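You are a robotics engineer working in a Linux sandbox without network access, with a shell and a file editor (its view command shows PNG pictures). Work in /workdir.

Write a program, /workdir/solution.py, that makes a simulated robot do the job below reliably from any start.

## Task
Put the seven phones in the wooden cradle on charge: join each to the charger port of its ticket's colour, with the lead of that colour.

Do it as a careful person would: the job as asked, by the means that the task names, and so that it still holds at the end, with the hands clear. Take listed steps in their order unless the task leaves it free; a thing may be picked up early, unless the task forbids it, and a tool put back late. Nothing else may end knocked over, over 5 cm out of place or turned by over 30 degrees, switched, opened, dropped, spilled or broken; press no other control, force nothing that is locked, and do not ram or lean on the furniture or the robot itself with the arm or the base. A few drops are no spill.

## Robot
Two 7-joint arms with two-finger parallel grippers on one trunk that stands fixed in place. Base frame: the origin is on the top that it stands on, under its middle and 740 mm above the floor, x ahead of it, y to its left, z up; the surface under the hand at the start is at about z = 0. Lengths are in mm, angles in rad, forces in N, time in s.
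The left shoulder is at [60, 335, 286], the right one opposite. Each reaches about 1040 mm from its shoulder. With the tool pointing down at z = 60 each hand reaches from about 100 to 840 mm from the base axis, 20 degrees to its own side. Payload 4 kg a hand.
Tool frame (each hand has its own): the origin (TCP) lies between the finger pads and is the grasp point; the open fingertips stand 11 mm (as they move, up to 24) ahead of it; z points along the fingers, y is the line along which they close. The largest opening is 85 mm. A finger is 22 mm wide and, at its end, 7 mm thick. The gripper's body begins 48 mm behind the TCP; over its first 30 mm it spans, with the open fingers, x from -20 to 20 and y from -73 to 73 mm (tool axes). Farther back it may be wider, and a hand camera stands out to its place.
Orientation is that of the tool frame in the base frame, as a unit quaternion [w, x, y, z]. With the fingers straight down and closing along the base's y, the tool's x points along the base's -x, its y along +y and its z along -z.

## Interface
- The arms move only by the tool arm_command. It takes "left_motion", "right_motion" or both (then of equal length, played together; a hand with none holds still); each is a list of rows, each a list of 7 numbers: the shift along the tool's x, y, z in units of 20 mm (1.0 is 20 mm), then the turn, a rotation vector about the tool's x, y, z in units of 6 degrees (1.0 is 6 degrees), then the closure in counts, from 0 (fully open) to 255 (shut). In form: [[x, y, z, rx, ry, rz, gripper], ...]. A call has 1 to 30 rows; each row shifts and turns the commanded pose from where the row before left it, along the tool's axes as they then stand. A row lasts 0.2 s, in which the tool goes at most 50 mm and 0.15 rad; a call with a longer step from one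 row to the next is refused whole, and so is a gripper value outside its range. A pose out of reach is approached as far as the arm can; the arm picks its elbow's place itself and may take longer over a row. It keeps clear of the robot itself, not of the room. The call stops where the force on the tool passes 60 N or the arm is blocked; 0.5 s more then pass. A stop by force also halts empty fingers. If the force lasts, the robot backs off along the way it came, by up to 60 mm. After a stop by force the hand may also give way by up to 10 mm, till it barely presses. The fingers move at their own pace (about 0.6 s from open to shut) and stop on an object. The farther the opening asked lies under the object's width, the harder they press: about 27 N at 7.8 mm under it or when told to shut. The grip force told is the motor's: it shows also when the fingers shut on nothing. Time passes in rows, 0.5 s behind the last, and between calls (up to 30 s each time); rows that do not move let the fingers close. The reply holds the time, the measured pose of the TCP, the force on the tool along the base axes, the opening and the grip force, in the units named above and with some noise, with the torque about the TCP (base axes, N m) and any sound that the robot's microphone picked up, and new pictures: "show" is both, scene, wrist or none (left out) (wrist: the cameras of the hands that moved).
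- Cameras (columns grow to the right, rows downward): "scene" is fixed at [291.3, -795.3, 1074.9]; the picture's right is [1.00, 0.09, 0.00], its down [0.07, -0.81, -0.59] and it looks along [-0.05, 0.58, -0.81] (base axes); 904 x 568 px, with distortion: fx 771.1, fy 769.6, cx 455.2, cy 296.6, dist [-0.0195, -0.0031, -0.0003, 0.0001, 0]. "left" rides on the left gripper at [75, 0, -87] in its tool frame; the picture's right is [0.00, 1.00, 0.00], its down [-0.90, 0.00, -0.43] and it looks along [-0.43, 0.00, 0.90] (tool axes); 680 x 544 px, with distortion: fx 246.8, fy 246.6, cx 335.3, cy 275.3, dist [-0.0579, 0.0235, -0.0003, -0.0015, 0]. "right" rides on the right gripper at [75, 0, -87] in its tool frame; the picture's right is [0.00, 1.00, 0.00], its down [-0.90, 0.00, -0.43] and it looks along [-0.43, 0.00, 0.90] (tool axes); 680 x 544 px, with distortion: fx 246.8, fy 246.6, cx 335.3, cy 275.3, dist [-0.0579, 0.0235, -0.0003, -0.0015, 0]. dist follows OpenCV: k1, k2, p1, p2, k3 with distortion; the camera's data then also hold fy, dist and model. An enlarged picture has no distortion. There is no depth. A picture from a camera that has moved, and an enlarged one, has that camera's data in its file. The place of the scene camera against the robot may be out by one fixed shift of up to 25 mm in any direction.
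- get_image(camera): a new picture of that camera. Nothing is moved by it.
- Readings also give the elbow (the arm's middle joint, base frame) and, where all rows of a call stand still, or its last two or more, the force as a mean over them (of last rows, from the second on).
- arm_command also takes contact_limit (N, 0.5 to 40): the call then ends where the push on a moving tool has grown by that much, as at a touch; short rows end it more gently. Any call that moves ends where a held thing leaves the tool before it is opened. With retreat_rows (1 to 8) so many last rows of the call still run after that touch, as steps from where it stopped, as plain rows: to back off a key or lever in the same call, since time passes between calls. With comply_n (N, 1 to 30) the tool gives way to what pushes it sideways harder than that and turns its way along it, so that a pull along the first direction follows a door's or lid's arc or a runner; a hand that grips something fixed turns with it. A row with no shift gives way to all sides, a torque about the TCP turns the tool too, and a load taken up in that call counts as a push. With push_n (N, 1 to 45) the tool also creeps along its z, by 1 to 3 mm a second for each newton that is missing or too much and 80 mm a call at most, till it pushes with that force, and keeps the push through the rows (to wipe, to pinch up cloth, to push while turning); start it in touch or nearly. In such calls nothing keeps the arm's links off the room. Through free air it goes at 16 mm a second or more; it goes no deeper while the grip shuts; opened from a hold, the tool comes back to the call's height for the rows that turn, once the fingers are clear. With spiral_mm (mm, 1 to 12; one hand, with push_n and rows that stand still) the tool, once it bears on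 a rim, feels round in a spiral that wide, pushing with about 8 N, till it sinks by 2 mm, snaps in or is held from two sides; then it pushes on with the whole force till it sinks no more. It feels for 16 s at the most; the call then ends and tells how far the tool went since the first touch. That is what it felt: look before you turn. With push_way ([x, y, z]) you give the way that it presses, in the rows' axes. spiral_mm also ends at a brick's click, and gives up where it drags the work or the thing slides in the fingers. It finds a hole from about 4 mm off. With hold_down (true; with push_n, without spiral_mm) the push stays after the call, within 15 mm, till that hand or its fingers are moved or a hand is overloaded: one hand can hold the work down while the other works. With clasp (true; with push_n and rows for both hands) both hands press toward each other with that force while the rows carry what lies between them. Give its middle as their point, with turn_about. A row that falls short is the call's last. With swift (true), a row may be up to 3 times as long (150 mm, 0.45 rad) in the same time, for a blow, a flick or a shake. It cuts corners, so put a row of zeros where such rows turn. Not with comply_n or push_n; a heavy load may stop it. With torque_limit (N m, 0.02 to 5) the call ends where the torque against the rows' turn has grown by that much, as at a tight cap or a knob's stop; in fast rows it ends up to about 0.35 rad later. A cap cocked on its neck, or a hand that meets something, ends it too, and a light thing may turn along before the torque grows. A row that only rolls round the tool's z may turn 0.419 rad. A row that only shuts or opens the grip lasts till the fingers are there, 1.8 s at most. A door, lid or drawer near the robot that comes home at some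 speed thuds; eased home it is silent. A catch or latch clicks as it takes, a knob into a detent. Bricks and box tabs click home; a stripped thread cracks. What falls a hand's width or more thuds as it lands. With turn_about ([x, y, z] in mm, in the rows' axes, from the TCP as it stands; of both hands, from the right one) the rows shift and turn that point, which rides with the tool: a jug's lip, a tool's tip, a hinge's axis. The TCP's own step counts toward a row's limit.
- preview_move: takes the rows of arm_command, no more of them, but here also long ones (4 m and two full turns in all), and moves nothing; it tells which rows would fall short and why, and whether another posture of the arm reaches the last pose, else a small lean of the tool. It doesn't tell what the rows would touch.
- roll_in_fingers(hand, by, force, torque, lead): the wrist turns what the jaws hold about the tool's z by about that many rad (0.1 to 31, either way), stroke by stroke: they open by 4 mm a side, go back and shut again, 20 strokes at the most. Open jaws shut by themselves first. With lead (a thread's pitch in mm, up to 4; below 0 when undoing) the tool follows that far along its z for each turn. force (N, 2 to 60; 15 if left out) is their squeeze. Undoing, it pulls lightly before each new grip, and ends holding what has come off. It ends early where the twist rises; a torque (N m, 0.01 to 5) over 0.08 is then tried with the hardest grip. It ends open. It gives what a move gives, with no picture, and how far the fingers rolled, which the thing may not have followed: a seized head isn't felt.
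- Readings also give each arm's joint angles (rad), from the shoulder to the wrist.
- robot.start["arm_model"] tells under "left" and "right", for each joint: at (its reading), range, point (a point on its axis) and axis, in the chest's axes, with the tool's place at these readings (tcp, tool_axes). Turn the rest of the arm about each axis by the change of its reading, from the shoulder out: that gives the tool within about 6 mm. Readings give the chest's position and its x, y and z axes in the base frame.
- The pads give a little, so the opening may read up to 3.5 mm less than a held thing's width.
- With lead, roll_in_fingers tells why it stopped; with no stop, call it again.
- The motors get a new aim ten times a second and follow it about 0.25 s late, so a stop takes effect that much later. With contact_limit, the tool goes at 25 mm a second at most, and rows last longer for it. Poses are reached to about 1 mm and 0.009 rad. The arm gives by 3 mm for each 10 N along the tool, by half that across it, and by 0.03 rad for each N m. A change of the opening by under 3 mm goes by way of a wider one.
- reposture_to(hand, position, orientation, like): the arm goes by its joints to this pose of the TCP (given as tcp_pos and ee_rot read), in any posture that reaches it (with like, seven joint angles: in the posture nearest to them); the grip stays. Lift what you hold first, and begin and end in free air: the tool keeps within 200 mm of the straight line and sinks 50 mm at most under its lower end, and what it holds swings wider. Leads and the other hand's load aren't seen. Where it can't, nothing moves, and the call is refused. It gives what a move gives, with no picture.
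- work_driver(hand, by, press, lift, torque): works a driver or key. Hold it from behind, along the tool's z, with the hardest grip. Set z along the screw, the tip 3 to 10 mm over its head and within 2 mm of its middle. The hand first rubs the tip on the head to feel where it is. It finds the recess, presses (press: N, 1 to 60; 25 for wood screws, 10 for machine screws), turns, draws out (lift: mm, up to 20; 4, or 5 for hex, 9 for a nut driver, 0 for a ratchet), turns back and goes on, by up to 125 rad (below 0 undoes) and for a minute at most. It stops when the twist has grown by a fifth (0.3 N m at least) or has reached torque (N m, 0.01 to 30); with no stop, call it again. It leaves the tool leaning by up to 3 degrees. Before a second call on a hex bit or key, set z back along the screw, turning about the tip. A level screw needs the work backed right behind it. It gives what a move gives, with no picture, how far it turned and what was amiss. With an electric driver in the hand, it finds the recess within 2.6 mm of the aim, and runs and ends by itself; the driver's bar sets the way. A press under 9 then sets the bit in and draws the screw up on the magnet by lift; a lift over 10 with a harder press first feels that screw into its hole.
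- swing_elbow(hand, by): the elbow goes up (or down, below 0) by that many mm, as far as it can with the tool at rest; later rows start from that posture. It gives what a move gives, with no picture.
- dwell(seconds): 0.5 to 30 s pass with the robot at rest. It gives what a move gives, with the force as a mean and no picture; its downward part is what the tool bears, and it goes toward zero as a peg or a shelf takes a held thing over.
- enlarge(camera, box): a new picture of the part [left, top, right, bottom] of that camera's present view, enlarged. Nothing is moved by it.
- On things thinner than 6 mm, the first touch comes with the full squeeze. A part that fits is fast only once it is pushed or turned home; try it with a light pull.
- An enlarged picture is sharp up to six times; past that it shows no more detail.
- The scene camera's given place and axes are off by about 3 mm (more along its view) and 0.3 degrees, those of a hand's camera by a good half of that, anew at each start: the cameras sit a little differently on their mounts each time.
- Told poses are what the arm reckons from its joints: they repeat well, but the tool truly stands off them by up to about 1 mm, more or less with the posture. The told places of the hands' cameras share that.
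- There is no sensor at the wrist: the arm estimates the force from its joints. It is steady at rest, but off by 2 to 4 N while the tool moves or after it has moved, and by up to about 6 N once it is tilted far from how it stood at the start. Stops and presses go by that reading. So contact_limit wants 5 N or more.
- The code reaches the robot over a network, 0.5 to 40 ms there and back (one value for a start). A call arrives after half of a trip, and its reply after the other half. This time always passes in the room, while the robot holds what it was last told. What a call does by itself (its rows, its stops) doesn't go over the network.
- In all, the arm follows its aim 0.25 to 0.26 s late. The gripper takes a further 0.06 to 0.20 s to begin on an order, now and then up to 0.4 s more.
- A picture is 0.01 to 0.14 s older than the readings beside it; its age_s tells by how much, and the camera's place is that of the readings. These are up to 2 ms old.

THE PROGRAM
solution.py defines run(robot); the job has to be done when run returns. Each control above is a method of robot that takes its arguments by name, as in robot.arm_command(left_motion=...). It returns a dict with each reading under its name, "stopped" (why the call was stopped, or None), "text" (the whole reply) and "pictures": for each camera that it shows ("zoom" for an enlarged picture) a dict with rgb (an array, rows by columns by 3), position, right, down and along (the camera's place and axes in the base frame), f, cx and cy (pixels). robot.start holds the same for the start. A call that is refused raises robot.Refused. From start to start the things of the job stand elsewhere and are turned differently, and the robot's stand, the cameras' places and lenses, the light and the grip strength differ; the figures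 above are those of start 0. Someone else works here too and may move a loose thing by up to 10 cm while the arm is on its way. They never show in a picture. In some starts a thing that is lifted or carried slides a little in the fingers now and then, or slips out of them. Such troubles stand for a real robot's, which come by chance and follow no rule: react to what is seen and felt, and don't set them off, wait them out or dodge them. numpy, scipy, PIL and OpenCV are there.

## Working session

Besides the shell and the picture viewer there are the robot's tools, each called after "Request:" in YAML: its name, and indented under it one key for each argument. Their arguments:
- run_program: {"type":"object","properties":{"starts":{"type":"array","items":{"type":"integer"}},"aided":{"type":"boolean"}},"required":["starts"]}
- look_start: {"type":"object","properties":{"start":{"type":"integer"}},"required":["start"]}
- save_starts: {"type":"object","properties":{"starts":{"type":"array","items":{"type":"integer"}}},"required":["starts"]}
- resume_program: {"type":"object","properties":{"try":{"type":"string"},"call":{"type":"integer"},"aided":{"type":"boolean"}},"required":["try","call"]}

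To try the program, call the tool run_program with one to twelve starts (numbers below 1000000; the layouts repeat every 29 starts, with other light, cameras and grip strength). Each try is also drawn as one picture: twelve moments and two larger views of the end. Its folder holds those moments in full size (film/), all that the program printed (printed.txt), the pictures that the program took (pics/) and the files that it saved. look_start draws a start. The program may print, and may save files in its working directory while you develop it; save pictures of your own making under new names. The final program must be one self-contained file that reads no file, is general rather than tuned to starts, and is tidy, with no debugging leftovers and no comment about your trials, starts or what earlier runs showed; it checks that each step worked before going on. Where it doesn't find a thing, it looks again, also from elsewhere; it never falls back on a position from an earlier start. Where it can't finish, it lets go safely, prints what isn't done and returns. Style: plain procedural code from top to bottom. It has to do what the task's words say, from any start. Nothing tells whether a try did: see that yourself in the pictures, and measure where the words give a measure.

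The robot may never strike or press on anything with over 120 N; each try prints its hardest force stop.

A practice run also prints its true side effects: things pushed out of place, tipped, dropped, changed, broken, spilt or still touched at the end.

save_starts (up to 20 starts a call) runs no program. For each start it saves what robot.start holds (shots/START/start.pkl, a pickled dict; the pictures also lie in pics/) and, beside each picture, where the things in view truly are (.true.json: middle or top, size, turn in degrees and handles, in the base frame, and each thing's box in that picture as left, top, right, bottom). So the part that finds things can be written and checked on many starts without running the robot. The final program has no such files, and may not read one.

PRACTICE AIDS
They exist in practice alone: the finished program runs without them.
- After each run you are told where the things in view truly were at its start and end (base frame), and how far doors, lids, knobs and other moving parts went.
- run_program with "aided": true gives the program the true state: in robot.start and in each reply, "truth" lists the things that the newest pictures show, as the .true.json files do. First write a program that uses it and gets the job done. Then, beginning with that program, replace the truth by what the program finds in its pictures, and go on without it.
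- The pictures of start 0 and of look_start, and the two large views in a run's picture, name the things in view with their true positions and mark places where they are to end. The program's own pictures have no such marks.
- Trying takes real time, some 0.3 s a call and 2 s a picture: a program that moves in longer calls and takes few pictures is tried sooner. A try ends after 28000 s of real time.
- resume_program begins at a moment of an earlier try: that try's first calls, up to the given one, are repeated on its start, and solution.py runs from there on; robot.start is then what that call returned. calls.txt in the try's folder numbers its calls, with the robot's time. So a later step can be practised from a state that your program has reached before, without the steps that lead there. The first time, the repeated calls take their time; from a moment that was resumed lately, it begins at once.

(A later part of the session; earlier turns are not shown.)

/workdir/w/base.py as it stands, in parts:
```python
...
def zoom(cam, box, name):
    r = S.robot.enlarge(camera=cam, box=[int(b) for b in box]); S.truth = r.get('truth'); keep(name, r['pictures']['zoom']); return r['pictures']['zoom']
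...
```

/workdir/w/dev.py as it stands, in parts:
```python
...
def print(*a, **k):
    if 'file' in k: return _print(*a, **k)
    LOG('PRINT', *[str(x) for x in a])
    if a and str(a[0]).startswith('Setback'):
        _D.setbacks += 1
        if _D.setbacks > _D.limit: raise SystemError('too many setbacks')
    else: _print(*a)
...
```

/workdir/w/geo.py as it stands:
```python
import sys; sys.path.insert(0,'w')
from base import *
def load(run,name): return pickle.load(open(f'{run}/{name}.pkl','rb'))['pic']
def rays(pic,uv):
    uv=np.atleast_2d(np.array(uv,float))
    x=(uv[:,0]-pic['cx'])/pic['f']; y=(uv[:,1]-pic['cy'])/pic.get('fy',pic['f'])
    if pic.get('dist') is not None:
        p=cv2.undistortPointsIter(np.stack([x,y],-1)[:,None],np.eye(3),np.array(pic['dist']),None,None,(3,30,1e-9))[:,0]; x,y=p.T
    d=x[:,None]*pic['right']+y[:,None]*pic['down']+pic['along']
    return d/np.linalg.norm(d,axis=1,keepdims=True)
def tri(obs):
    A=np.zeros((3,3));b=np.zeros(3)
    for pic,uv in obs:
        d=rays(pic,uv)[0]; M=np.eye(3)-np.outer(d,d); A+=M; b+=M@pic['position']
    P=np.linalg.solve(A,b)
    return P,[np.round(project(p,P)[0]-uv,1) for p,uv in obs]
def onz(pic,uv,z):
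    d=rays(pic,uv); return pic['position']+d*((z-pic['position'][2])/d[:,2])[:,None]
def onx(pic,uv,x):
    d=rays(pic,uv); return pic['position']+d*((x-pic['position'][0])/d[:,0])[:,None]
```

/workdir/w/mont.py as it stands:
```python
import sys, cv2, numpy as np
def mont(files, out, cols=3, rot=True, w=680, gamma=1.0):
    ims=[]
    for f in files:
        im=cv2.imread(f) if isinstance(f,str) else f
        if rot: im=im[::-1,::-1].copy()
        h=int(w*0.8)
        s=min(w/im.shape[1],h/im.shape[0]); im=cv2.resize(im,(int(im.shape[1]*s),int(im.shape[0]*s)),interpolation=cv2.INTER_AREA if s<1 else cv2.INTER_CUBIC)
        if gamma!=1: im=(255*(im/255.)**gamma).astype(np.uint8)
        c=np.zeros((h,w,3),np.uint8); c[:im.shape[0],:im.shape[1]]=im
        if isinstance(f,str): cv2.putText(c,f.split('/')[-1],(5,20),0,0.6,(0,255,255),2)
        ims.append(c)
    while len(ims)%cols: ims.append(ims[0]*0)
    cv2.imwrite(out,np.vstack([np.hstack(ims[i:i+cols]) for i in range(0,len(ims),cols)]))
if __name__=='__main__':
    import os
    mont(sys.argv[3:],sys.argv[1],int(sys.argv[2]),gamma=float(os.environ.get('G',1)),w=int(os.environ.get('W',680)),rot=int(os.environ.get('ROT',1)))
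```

Request:
resume_program:
  try: "016_start4"
  call: 241

```text
start 4: the program ran to its end; ended at 383 s after 27 calls; force stops 0; side effects: none; picture: runs/017_start4/film.png
truly, at the start (base frame, mm): blue charging lead middle [226.0, 36.0, 2.0]; blue wide plug middle [316.0, 73.0, 4.0], turned -79.0 degrees; blue narrow plug middle [323.0, 33.0, 4.0], turned -79.0 degrees; yellow charging lead middle [251.0, 237.0, 3.0]; yellow wide plug middle [342.0, 273.0, 4.0], turned -80.0 degrees; yellow narrow plug middle [346.0, 233.0, 4.0], turned -79.0 degrees; red charging lead middle [206.0, 192.0, 3.0]; red wide plug middle [299.0, 168.0, 5.0], turned -117.0 degrees; red narrow plug middle [282.0, 131.0, 4.0], turned -116.0 degrees; white charging lead middle [219.0, -79.0, 2.0]; white wide plug middle [317.0, -74.0, 4.0], turned -98.0 degrees; white narrow plug middle [310.0, -113.0, 4.0], turned -98.0 degrees; green charging lead middle [151.0, -197.0, 2.0]; green wide plug middle [239.0, -155.0, 4.0], turned -77.0 degrees; green narrow plug middle [247.0, -195.0, 4.0], turned -77.0 degrees; purple charging lead middle [200.0, -20.0, 2.0]
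truly, at the end (base frame, mm): blue charging lead middle [295.0, 158.0, 50.0]; blue wide plug middle [339.0, 80.0, 26.0], turned -90.0 degrees; blue narrow plug middle [408.0, 208.0, 73.0], turned -90.0 degrees; yellow charging lead middle [301.0, 103.0, 29.0]; yellow wide plug middle [338.0, 130.0, 26.0], turned -90.0 degrees; yellow narrow plug middle [408.0, 132.0, 73.0], turned -90.0 degrees; red charging lead middle [227.0, -43.0, 9.0]; red wide plug middle [338.0, -20.0, 27.0], turned -90.0 degrees; red narrow plug middle [286.0, -130.0, 4.0], turned -123.0 degrees; white charging lead middle [300.0, -10.0, 35.0]; white wide plug middle [338.0, 30.0, 26.0], turned -90.0 degrees; white narrow plug middle [406.0, -18.0, 73.0], turned -95.0 degrees; green charging lead middle [151.0, -197.0, 2.0]; green wide plug middle [239.0, -155.0, 4.0], turned -77.0 degrees; green narrow plug middle [247.0, -195.0, 4.0], turned -77.0 degrees; purple charging lead middle [360.0, 364.0, 2.0]
```

```bash
cd /workdir; head -5 runs/017_start4/calls.txt; tail -3 runs/017_start4/calls.txt; python3 w/lg.py 017_start4 0 999; python3 - <<'E'
import sys; sys.path.insert(0,'/workdir/w')
from lib import *
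fs=sorted(glob.glob('runs/017_start4/pics/*zoom.png')); print(fs)
mont(fs[-10:],'w/m.png',4,w=480,gamma=0.7)
E
```

```text
1 1.2 s reposture_to
2 3.5 s reposture_to
3 5.6 s arm_command
4 5.6 s enlarge
5 8.1 s arm_command
266 381.6 s enlarge
267 382.7 s arm_command
268 382.7 s enlarge
#248 exp above
#250 exp 80
#252 exp down
#254 exp before
#255 held <red wide rTrue w16.0 [-2.6 -0.4 20.7] ypr[0. -0. 0.] s0.59> pic255
#255 port = ([349.7 -20.2 26.], 0.66)
#257 move left [336. -20.1 46.3] F [-12. -0.5 -0.2] w 16.0 heard: snap
#258 exp in
#262 exp up80
#264 exp up120
#266 exp open
#268 exp view
#268 END real 48.4 cpu 3.02
['runs/017_start4/pics/286_zoom.png', 'runs/017_start4/pics/288_zoom.png', 'runs/017_start4/pics/290_zoom.png', 'runs/017_start4/pics/292_zoom.png', 'runs/017_start4/pics/293_zoom.png', 'runs/017_start4/pics/296_zoom.png', 'runs/017_start4/pics/301_zoom.png', 'runs/017_start4/pics/303_zoom.png', 'runs/017_start4/pics/305_zoom.png', 'runs/017_start4/pics/307_zoom.png']
```

View /workdir/w/m.png

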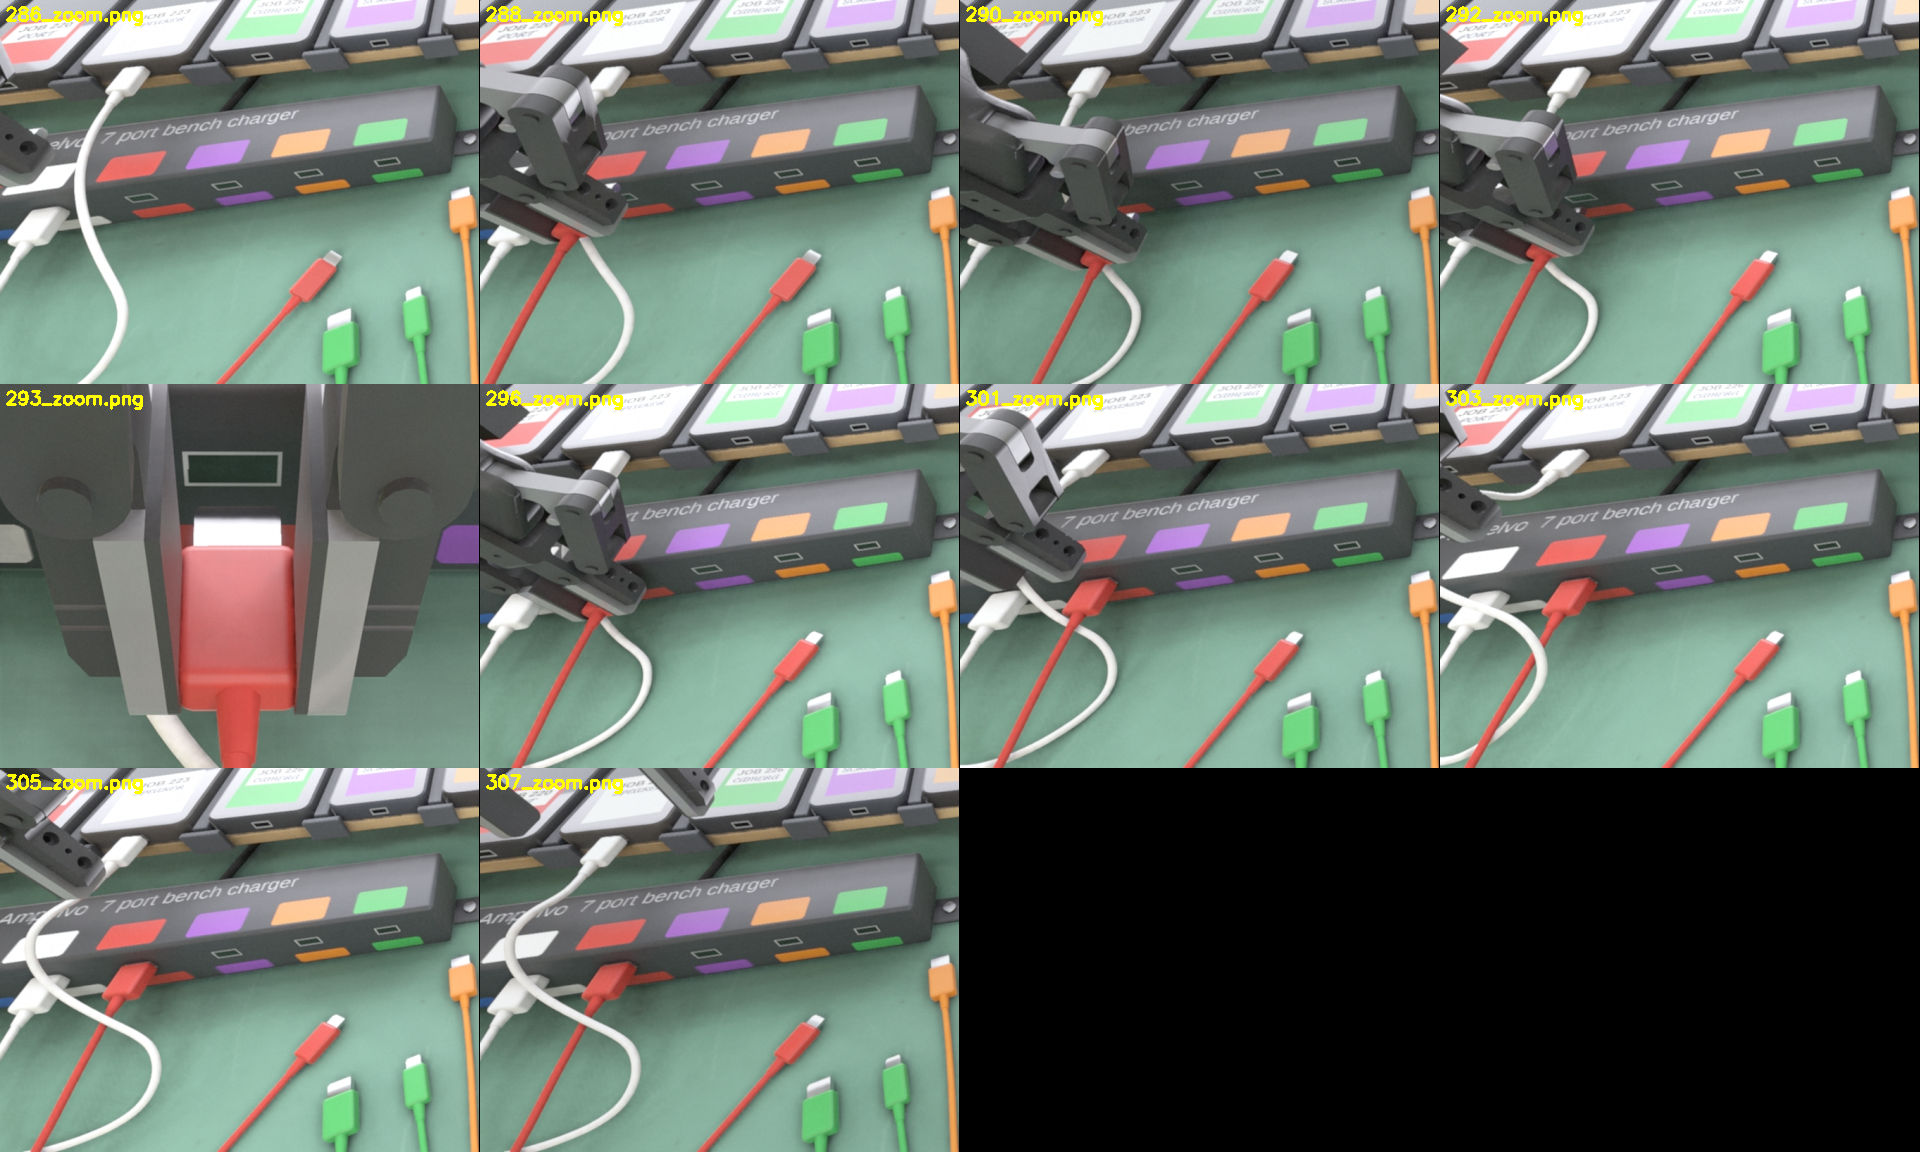

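```bash
cd /workdir; python3 w/v.py 3 016s4:227,228,370,371,416,417 016s3:227,228 016s5:228
```

```text
(no output)
```

View /workdir/w/m.png

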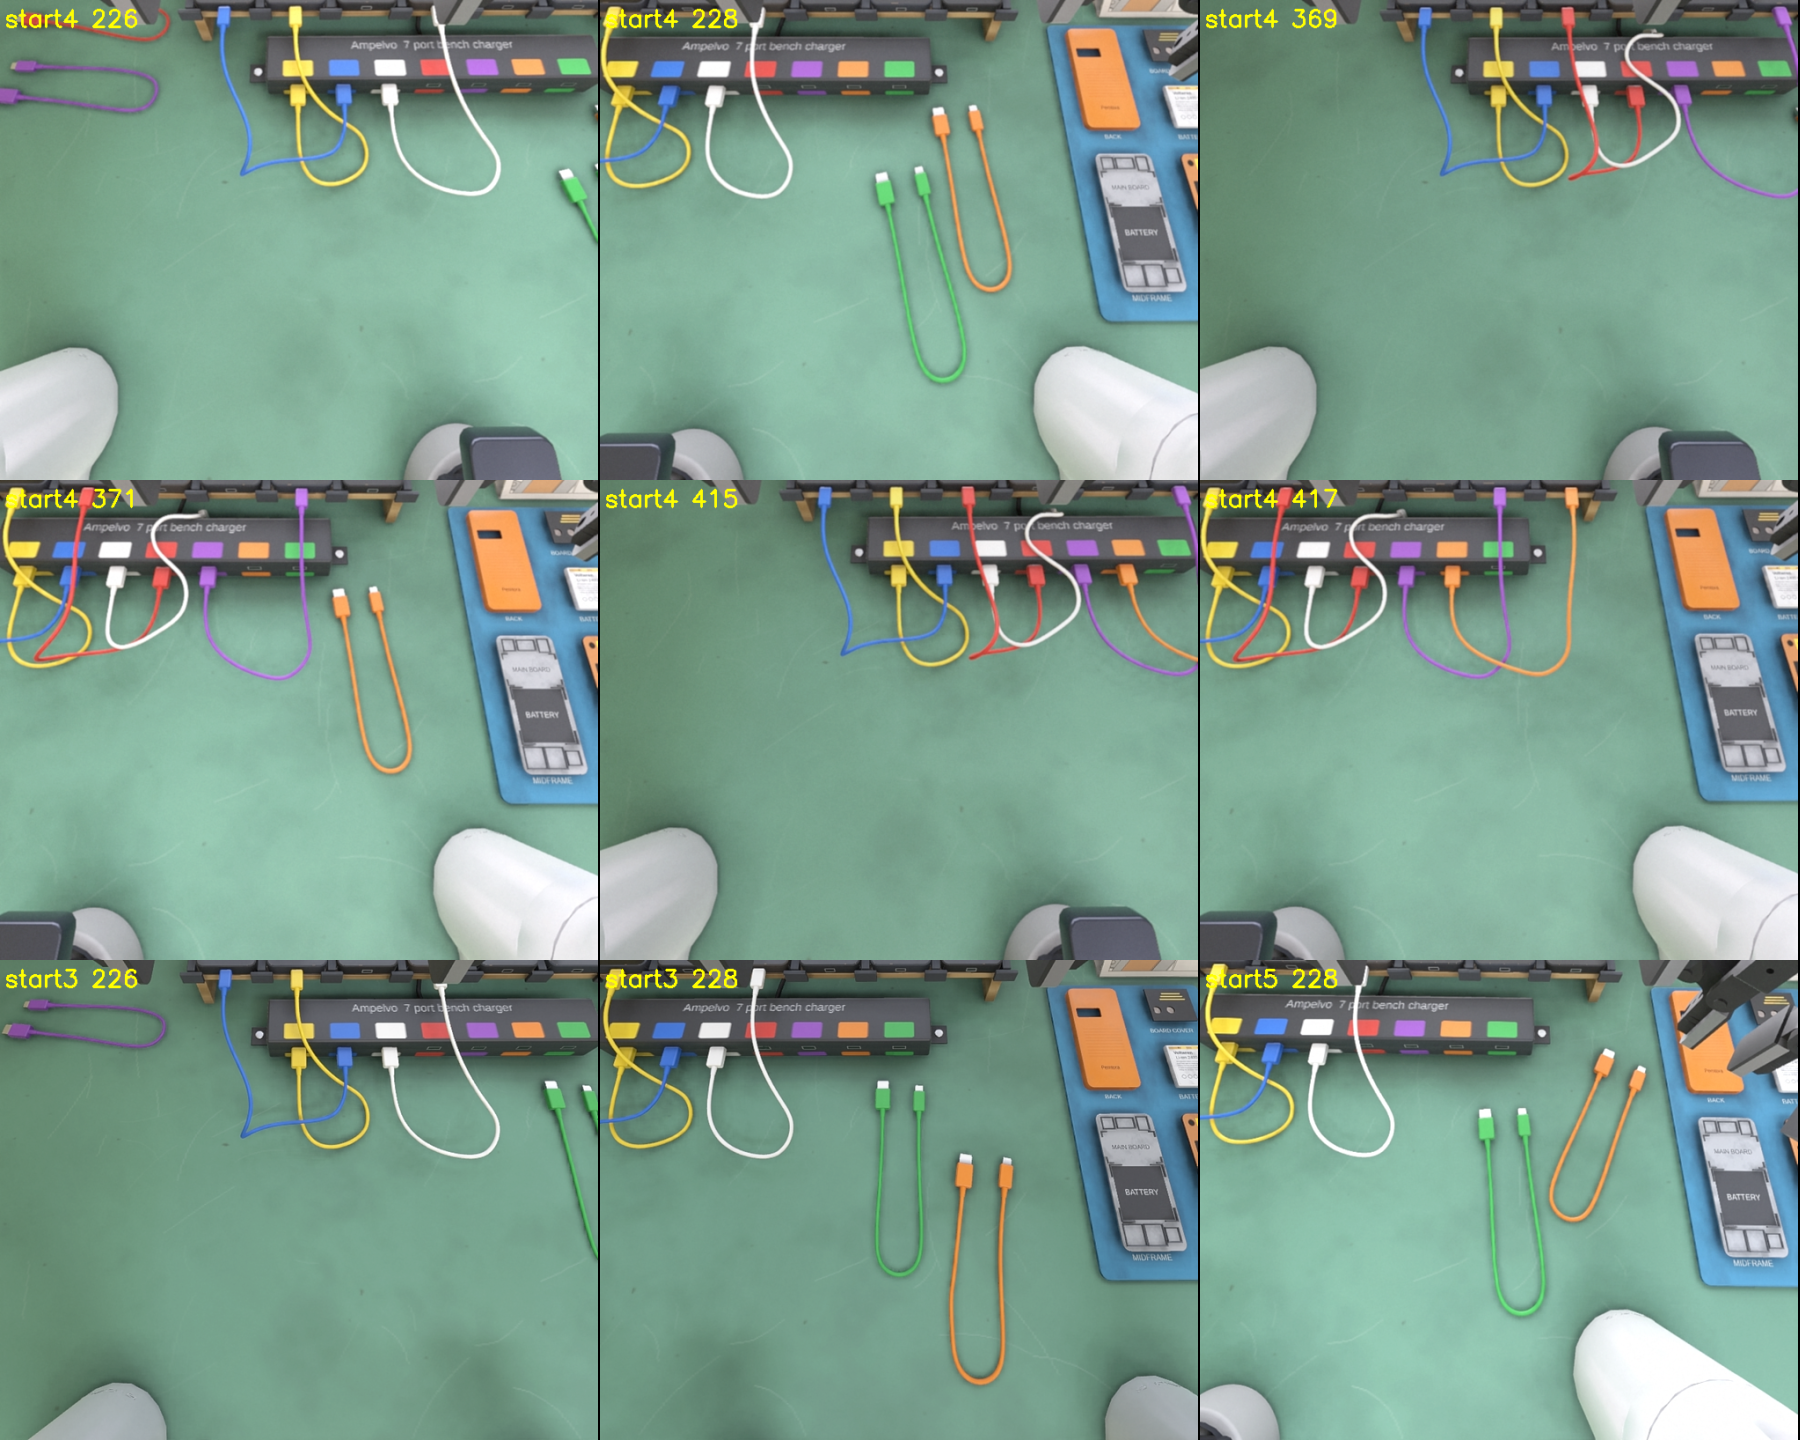

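```bash
cd /workdir; ls; wc -l src/*.py; cat src/00_head.py src/20_pictures.py src/30_robot.py
```

```text
pics
runs
shots
solution.py
src
src_old
start0
w
   42 src/00_head.py
  191 src/20_pictures.py
  133 src/30_robot.py
  144 src/40_survey.py
  115 src/45_bench.py
  116 src/50_plugs.py
   98 src/60_grasp.py
   87 src/70_insert.py
  149 src/90_run.py
 1075 total
"""Joins seven phones to the charger ports of their tickets' colours, each with the lead of that colour."""
import itertools
from types import SimpleNamespace

import cv2
import numpy as np
from scipy.ndimage import gaussian_filter1d, maximum_filter1d
from scipy.spatial.transform import Rotation

COLOURS = ("red", "orange", "yellow", "green", "blue", "purple", "white")
# Middle hue, hue spread (degrees) and least saturation of each colour.
HUES = {"red": (-2, 16, 0.38), "orange": (26, 12, 0.42), "yellow": (54, 16, 0.4),
        "green": (122, 20, 0.47), "blue": (224, 17, 0.42), "purple": (278, 30, 0.3)}
BENCH_RGB = np.array([76.0, 111.0, 93.5])
BENCH = len(COLOURS) + 1

# Lengths are in mm. A plug has a coloured body (length, width, height) with a metal tip ahead of it.
BODY = {"wide": np.array([23.0, 16.0, 8.0]), "narrow": np.array([23.0, 12.5, 6.0])}
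TIP = {"wide": 9.0, "narrow": 6.5}
ROUNDING = 1.6
CABLE = 3.6
# The rows of ports: pitch, height, light frame (width, height), and the colour marks on top
# (height, distance behind the port, least and greatest area).
ROWS = {"wide": SimpleNamespace(pitch=50.0, height=26.0, frame=(13.8, 6.2), top=40.5, behind=12.5, area=(380, 850)),
        "narrow": SimpleNamespace(pitch=75.0, height=72.3, frame=(10.4, 4.6), top=79.0, behind=25.0, area=(900, 3000))}

FINGERS_DOWN = np.diag([-1.0, 1.0, -1.0])
SHOULDER = np.array([60.0, 335.0, 286.0])
REACH, WRIST = 722.0, 305.0
FINGERTIP = 23.9
CAMERA = np.array([75.0, 0.0, -87.5])
CLEAR_HEIGHT, HANG_HEIGHT = 120.0, 420.0
X, Y, Z = np.eye(3)

# In the charger's frame (ahead of its face, left of its middle): the room between the walls, and the
# charger and the cradle as boxes (near side, half width, top).
ROOM = np.array([300.0, 555.0])
FURNITURE = ((0.0, 200.0, 41.0), (60.0, 285.0, 95.0))


class Setback(Exception):
    """A step did not work out."""


# ---------------------------------------------------------------- geometry

def attitude(yaw=0.0, pitch=0.0, roll=0.0):
    """Axes of a plug or port: x points ahead, z up; a positive pitch raises the nose."""
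    return Rotation.from_euler("ZYX", [yaw, -pitch, roll]).as_matrix()


def angles_of(axes):
    yaw, dip, roll = Rotation.from_matrix(axes).as_euler("ZYX")
    return yaw, -dip, roll


def wrapped(angle, period=2 * np.pi):
    return (angle + period / 2) % period - period / 2


def project(pic, points):
    rel = np.asarray(points, float) - pic["position"]
    depth = np.maximum(rel @ pic["along"], 1.0)
    x, y = rel @ pic["right"] / depth, rel @ pic["down"] / depth
    if pic.get("dist") is not None:
        k1, k2, p1, p2, k3 = pic["dist"]
        r2 = x * x + y * y
        gain = 1 + r2 * (k1 + r2 * (k2 + r2 * k3))
        x, y = (x * gain + 2 * p1 * x * y + p2 * (r2 + 2 * x * x),
                y * gain + 2 * p2 * x * y + p1 * (r2 + 2 * y * y))
    return np.stack([pic["cx"] + pic["f"] * x, pic["cy"] + pic.get("fy", pic["f"]) * y], -1)


def sample(image, pixels, smooth=True, outside=0):
    """Values of an image at an array of (column, row) places."""
    flat = np.asarray(pixels, np.float32).reshape(-1, 2)
    count = len(flat)
    table = np.resize(flat, (count // 512 + 1, 512, 2))
    values = cv2.remap(image, table, None, cv2.INTER_LINEAR if smooth else cv2.INTER_NEAREST,
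                       borderValue=outside)
    return values.reshape(-1, *image.shape[2:])[:count].reshape(*np.shape(pixels)[:-1], *image.shape[2:])


def grid(origin, first, second, first_steps, second_steps):
    """Points of a plane: rows run along the first axis, columns along the second."""
    return (np.asarray(origin, float) + np.asarray(first_steps)[:, None, None] * np.asarray(first)
            + np.asarray(second_steps)[None, :, None] * np.asarray(second))


def pixels_per_mm(pic, point):
    return pic["f"] / max((point - pic["position"]) @ pic["along"], 1.0)


# ---------------------------------------------------------------- colours

def bench_colour(rgb):
    """Middle colour of the green bench top in a picture, or None if little of it shows."""
    small = rgb[::4, ::4].astype(np.float32) / 255
    hue, saturation, value = cv2.split(cv2.cvtColor(small, cv2.COLOR_RGB2HSV))
    bench = (hue > 120) & (hue < 185) & (saturation > 0.2) & (saturation < 0.48) & (value > 0.18)
    return np.median(small[bench], 0) if bench.mean() > 0.04 else None


def chroma(rgb, colour):
    return rgb[..., 1] - rgb[..., 2] if colour == "green" else np.ptp(rgb, axis=2)


def add_colours(pic, balance):
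    """Adds to a picture its colour-balanced channels and what each pixel shows: a lead colour, BENCH or 0."""
    rgb = cv2.GaussianBlur(pic["rgb"].astype(np.float32) / 255, (0, 0), 0.7) * balance.astype(np.float32)
    hue, saturation, value = cv2.split(cv2.cvtColor(rgb, cv2.COLOR_RGB2HSV))
    bench = bench_colour(pic["rgb"])
    level = (bench * balance).max() if bench is not None else 0.42
    labels = BENCH * ((hue > 120) & (hue < 185) & (saturation > 0.15) & (value > 0.3 * level)).astype(np.uint8)
    for number, colour in enumerate(COLOURS, 1):
        if colour == "white":
            labels[(saturation < 0.2) & (value > min(1.3 * level, 0.84))] = number
        else:
            middle, spread, least = HUES[colour]
            near = np.abs(wrapped(hue - middle, 360)) < spread
            vivid = (saturation > least) | (chroma(rgb, colour) > 0.42 * level)
            labels[near & vivid & (value > 0.4 * level)] = number
    pic.update(balanced=rgb, grey=rgb.mean(2), hue=hue, labels=labels)


def number_of(colour):
    return COLOURS.index(colour) + 1


def labels_at(pic, points):
    return sample(pic["labels"], project(pic, points), smooth=False)


def colour_strength(pic, colour):
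    """An image that is bright where the picture has the given lead colour."""
    rgb = pic["balanced"]
    if colour == "white":
        return rgb.min(2)
    middle, spread, _ = HUES[colour]
    excess = np.maximum(np.abs(wrapped(pic["hue"] - middle, 360)) - spread, 0)
    return (np.maximum(chroma(rgb, colour), 0) * np.exp(-(excess / 10) ** 2)).astype(np.float32)


# ---------------------------------------------------------------- fitting known shapes to pictures

def edge_offsets(image, pixels, normals, reach, line):
    """Along each normal: where the image falls most steeply, or with line, where a thin bright line lies."""
    steps = np.arange(-np.ceil(reach) - 4, np.ceil(reach) + 4.1, 0.5)
    along = normals[:, ::-1] * [1, -1]
    profiles = np.mean([sample(image, (pixels + k * along)[:, None] + steps[:, None] * normals[:, None],
                               outside=np.nan) for k in (-1.5, 0, 1.5)], 0)
    response = np.nan_to_num(-gaussian_filter1d(profiles, 3.2 if line else 2.0, order=2 if line else 1))
    inside = np.abs(steps) <= reach
    best = np.argmax(response * inside * (1 - 0.5 * (steps / reach) ** 2), 1).clip(1, len(steps) - 2)
    before, peak, after = (response[np.arange(len(best)), best + k] for k in (-1, 0, 1))
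    is_peak = (peak >= before) & (peak >= after) & (peak > 0)
    shift = 0.25 * (after - before) / np.maximum(2 * peak - before - after, 1e-9)
    return steps[best] + shift * is_peak, peak * is_peak


def fit_shape(views, outline, centre, axes, spread, reaches, line=False):
    """Moves a rigid shape until its outline lies on the edges in the (picture, image) views.

    spread tells how far the first guess may be off: three shifts and three turns in its own axes.
    Returns the centre, the axes and the share of the outline that lies on an edge.
    """
    def placed(x):
        return centre + axes @ x[:3], axes @ Rotation.from_rotvec(x[3:]).as_matrix()

    def misses(x):
        c, a = placed(x)
        return np.concatenate([((project(pic, c + points @ a.T) - goals) * normals).sum(1)
                               for pic, points, goals, normals in matches])

    x, spread, share = np.zeros(6), np.asarray(spread, float), 0.0
    for reach in reaches:
        matches, weights = [], []
        c, a = placed(x)
        for pic, image in views:
            points, normals = outline(pic, c, a)
            pixels = project(pic, c + points @ a.T)
            offsets, strength = edge_offsets(image, pixels, normals, max(reach * pixels_per_mm(pic, c), 2), line)
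            matches.append((pic, points, pixels + offsets[:, None] * normals, normals))
            weights.append(np.clip(strength / max(np.percentile(strength, 70), 1e-4) * 2 - 0.3, 0, 1))
        weights = np.concatenate(weights)
        tolerance = max(0.3 * reach * pixels_per_mm(views[0][0], c), 0.8)
        for _ in range(3):
            miss = misses(x)
            slopes = np.stack([(misses(x + 1e-3 * step) - miss) / 1e-3 for step in np.diag(spread)], 1)
            trust = weights / (1 + (miss / tolerance) ** 2) * 40 / len(miss)
            x -= spread * np.linalg.solve(slopes.T @ (slopes * trust[:, None]) + np.eye(6),
                                          slopes.T @ (trust * miss) + x / spread)
        near = max(0.4 * pixels_per_mm(views[0][0], c), 1.2)
        share = np.mean((weights > 0.1) * np.exp(-(misses(x) / near) ** 2))
    return *placed(x), share


def stroke_outline(strokes, spacing):
    """Outline of straight strokes, each a start, an end and a direction toward its darker side."""
    points, sides = [], []
    for start, end, side in strokes:
        count = int(np.linalg.norm(np.subtract(end, start)) / spacing) + 2
        points.append(np.linspace(start, end, count))
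        sides.append(np.tile(side, (count, 1)))
    runs = np.concatenate([np.gradient(p, axis=0) for p in points])
    points, sides = np.concatenate(points), np.concatenate(sides)

    def outline(pic, centre, axes):
        here, ahead, beside = (project(pic, centre + (points + 0.1 * d) @ axes.T) for d in (0, runs, sides))
        normals = (ahead - here)[:, ::-1] * [1, -1]
        normals *= np.sign(((beside - here) * normals).sum(1))[:, None]
        return points, normals / np.linalg.norm(normals, axis=1)[:, None]
    return outline


def best_shift(pic, image, outline, centre, axes, first, second, line=False):
    """The sum of one of the first and one of the second shifts that best puts an outline on the image's edges."""
    points, normals = outline(pic, centre, axes)
    points = centre + points @ axes.T
    pixels, scale = project(pic, points), pixels_per_mm(pic, centre)
    soft = cv2.GaussianBlur(image, (0, 0), max(0.15 * scale, 0.7))
    gap = max((0.8 if line else 0.4) * scale, 1.8) * normals
    one, two = (project(pic, points + shifts[:, None]) - pixels for shifts in (first, second))
    moved = pixels + one[:, None] + two[None]
    inner, outer = sample(soft, moved - gap), sample(soft, moved + gap)
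    contrast = sample(soft, moved) - np.maximum(inner, outer) if line else inner - outer
    scores = np.clip(contrast, -0.02, 0.06).mean(2) / 0.06
    i, j = np.unravel_index(np.argmax(scores), scores.shape)
    return first[i] + second[j], scores[i, j]


def steps_along(direction, reach, step):
    return np.arange(-reach, reach + 0.01, step)[:, None] * direction


# ---------------------------------------------------------------- moving and looking

def tool_axes(yaw=0.0, pitch=0.0, roll=0.0):
    return attitude(yaw, pitch, roll) @ FINGERS_DOWN


def new_hand(robot, name):
    side = 1 if name == "left" else -1
    hand = SimpleNamespace(robot=robot, name=name, side=side, shoulder=SHOULDER * (1, side, 1), grip=0, held=None,
                           lens=robot.start["pictures"][name], camera_error=np.zeros(3), balance=np.ones(3))
    take_readings(hand, robot.start)
    return hand


def take_readings(hand, reply):
    w, x, y, z = reply[hand.name + "_ee_rot"]
    hand.axes = Rotation.from_quat([x, y, z, w]).as_matrix()
    hand.position = np.array(reply[hand.name + "_tcp_pos"], float)
    hand.force = np.array(reply[hand.name + "_force"], float)
    hand.joints = reply[hand.name + "_joint angles"]
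    hand.width = reply[hand.name + "_grip_width"]


def play(hand, rows, **options):
    """Plays rows in as many calls as they need; only a move that feels for a touch may be stopped."""
    for first in range(0, len(rows), 30):
        reply = hand.robot.arm_command(**{hand.name + "_motion": rows[first:first + 30]}, **options)
        take_readings(hand, reply)
        if reply["stopped"] and not options:
            raise Setback(reply["stopped"])
        if reply["stopped"]:
            break
    return reply


def still_rows(hand, count):
    return [[0, 0, 0, 0, 0, 0, hand.grip]] * count


def wrist_angles(hand, axes, about=1.9):
    """Yaw, pitch and roll of the tool; the wrist turns far outward and little inward, so the yaw is counted so."""
    yaw, pitch, roll = angles_of(axes @ FINGERS_DOWN)
    return np.array([hand.side * (about + wrapped(hand.side * yaw - about)), pitch, roll])


def move(hand, *stations, step=45.0, rest=0, **options):
    """Takes the tool through stations (position, axes) along straight lines."""
    rows, position, axes = [], hand.position, hand.axes
    angles = wrist_angles(hand, axes, 2.6 - hand.joints[6])
    for goal, goal_axes in stations:
        goal_angles = wrist_angles(hand, goal_axes)
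        count = int(max(np.linalg.norm(goal - position) / step, np.linalg.norm(goal_angles - angles) / 0.125)) + 1
        stride = (goal - position) / count
        for angles_now in np.linspace(angles, goal_angles, count + 1)[1:]:
            turn = Rotation.from_matrix(axes.T @ tool_axes(*angles_now)).as_rotvec()
            rows.append([*(stride @ axes / 20).tolist(), *(np.degrees(turn) / 6).tolist(), hand.grip])
            axes = tool_axes(*angles_now)
        position, angles = goal, goal_angles
    return play(hand, rows + still_rows(hand, rest), **options)


def in_reach(hand, position, axes=FINGERS_DOWN):
    return np.linalg.norm(position - WRIST * axes[:, 2] - hand.shoulder) < REACH


def leaning(hand, position, axes):
    """A station at the position, with the tool tilted as far as the arm needs to get there."""
    hinge = np.cross(position - hand.shoulder, Z)
    for tilt in np.arange(0, 0.8, 0.05):
        tilted = Rotation.from_rotvec(tilt * hinge / np.linalg.norm(hinge)).as_matrix() @ axes
        if in_reach(hand, position, tilted):
            break
    return position, tilted


def shift(hand, by, **options):
    return move(hand, (hand.position + by, hand.axes), **options)


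def set_opening(hand, width):
    """Chooses the opening for the rows to come."""
    hand.grip = int(round(np.clip(255 * (1 - width / 85), 0, 255)))


def work_fingers(hand, width):
    set_opening(hand, width)
    play(hand, still_rows(hand, 3))


def at_height(position, height):
    return np.array([position[0], position[1], height], float)


def travel(hand, position, axes, **options):
    """Goes to a pose by way of a height that clears everything on the bench."""
    stations = [(np.asarray(position, float), axes)]
    if position[2] < CLEAR_HEIGHT:
        stations.insert(0, (at_height(position, CLEAR_HEIGHT), axes))
    if hand.position[2] < CLEAR_HEIGHT - 5:
        stations.insert(0, (at_height(hand.position, CLEAR_HEIGHT), hand.axes))
    return move(hand, *stations, **options)


def take_home_posture(hand):
    """Brings the arm to a posture with the elbow up, from which the wrist turns freely over the bench."""
    if hand.position[2] < CLEAR_HEIGHT + 60:
        move(hand, (at_height(hand.position, CLEAR_HEIGHT + 100), hand.axes))
    take_readings(hand, hand.robot.reposture_to(hand=hand.name, position=[400, hand.side * 200, 260],
                                                orientation=[0, 0, 1, 0], like=[0, 0.3, -0.4, 1.7, 0.1, 1.2, 2.7]))


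def prepared(hand, pic):
    pic["position"] = pic["position"] - hand.axes @ hand.camera_error
    add_colours(pic, hand.balance)
    return pic


def look(hand):
    return prepared(hand, hand.robot.get_image(camera=hand.name)["pictures"][hand.name])


def look_at(hand, point, span):
    """An enlarged picture of the hand's camera, about span mm wide at the given point."""
    x, y, z = hand.axes.T
    view = dict(hand.lens, position=hand.position + hand.axes @ (CAMERA - hand.camera_error),
                right=y, down=-0.903 * x - 0.43 * z, along=0.903 * z - 0.43 * x)
    whole = np.array(hand.lens["rgb"].shape[1::-1])
    size = whole * min(span * pixels_per_mm(view, point) / whole[0], 1)
    corner = np.clip(project(view, point) - size / 2, 0, whole - size)
    box = [int(v) for v in (*corner, *(corner + size))]
    return prepared(hand, hand.robot.enlarge(camera=hand.name, box=box)["pictures"]["zoom"])
```

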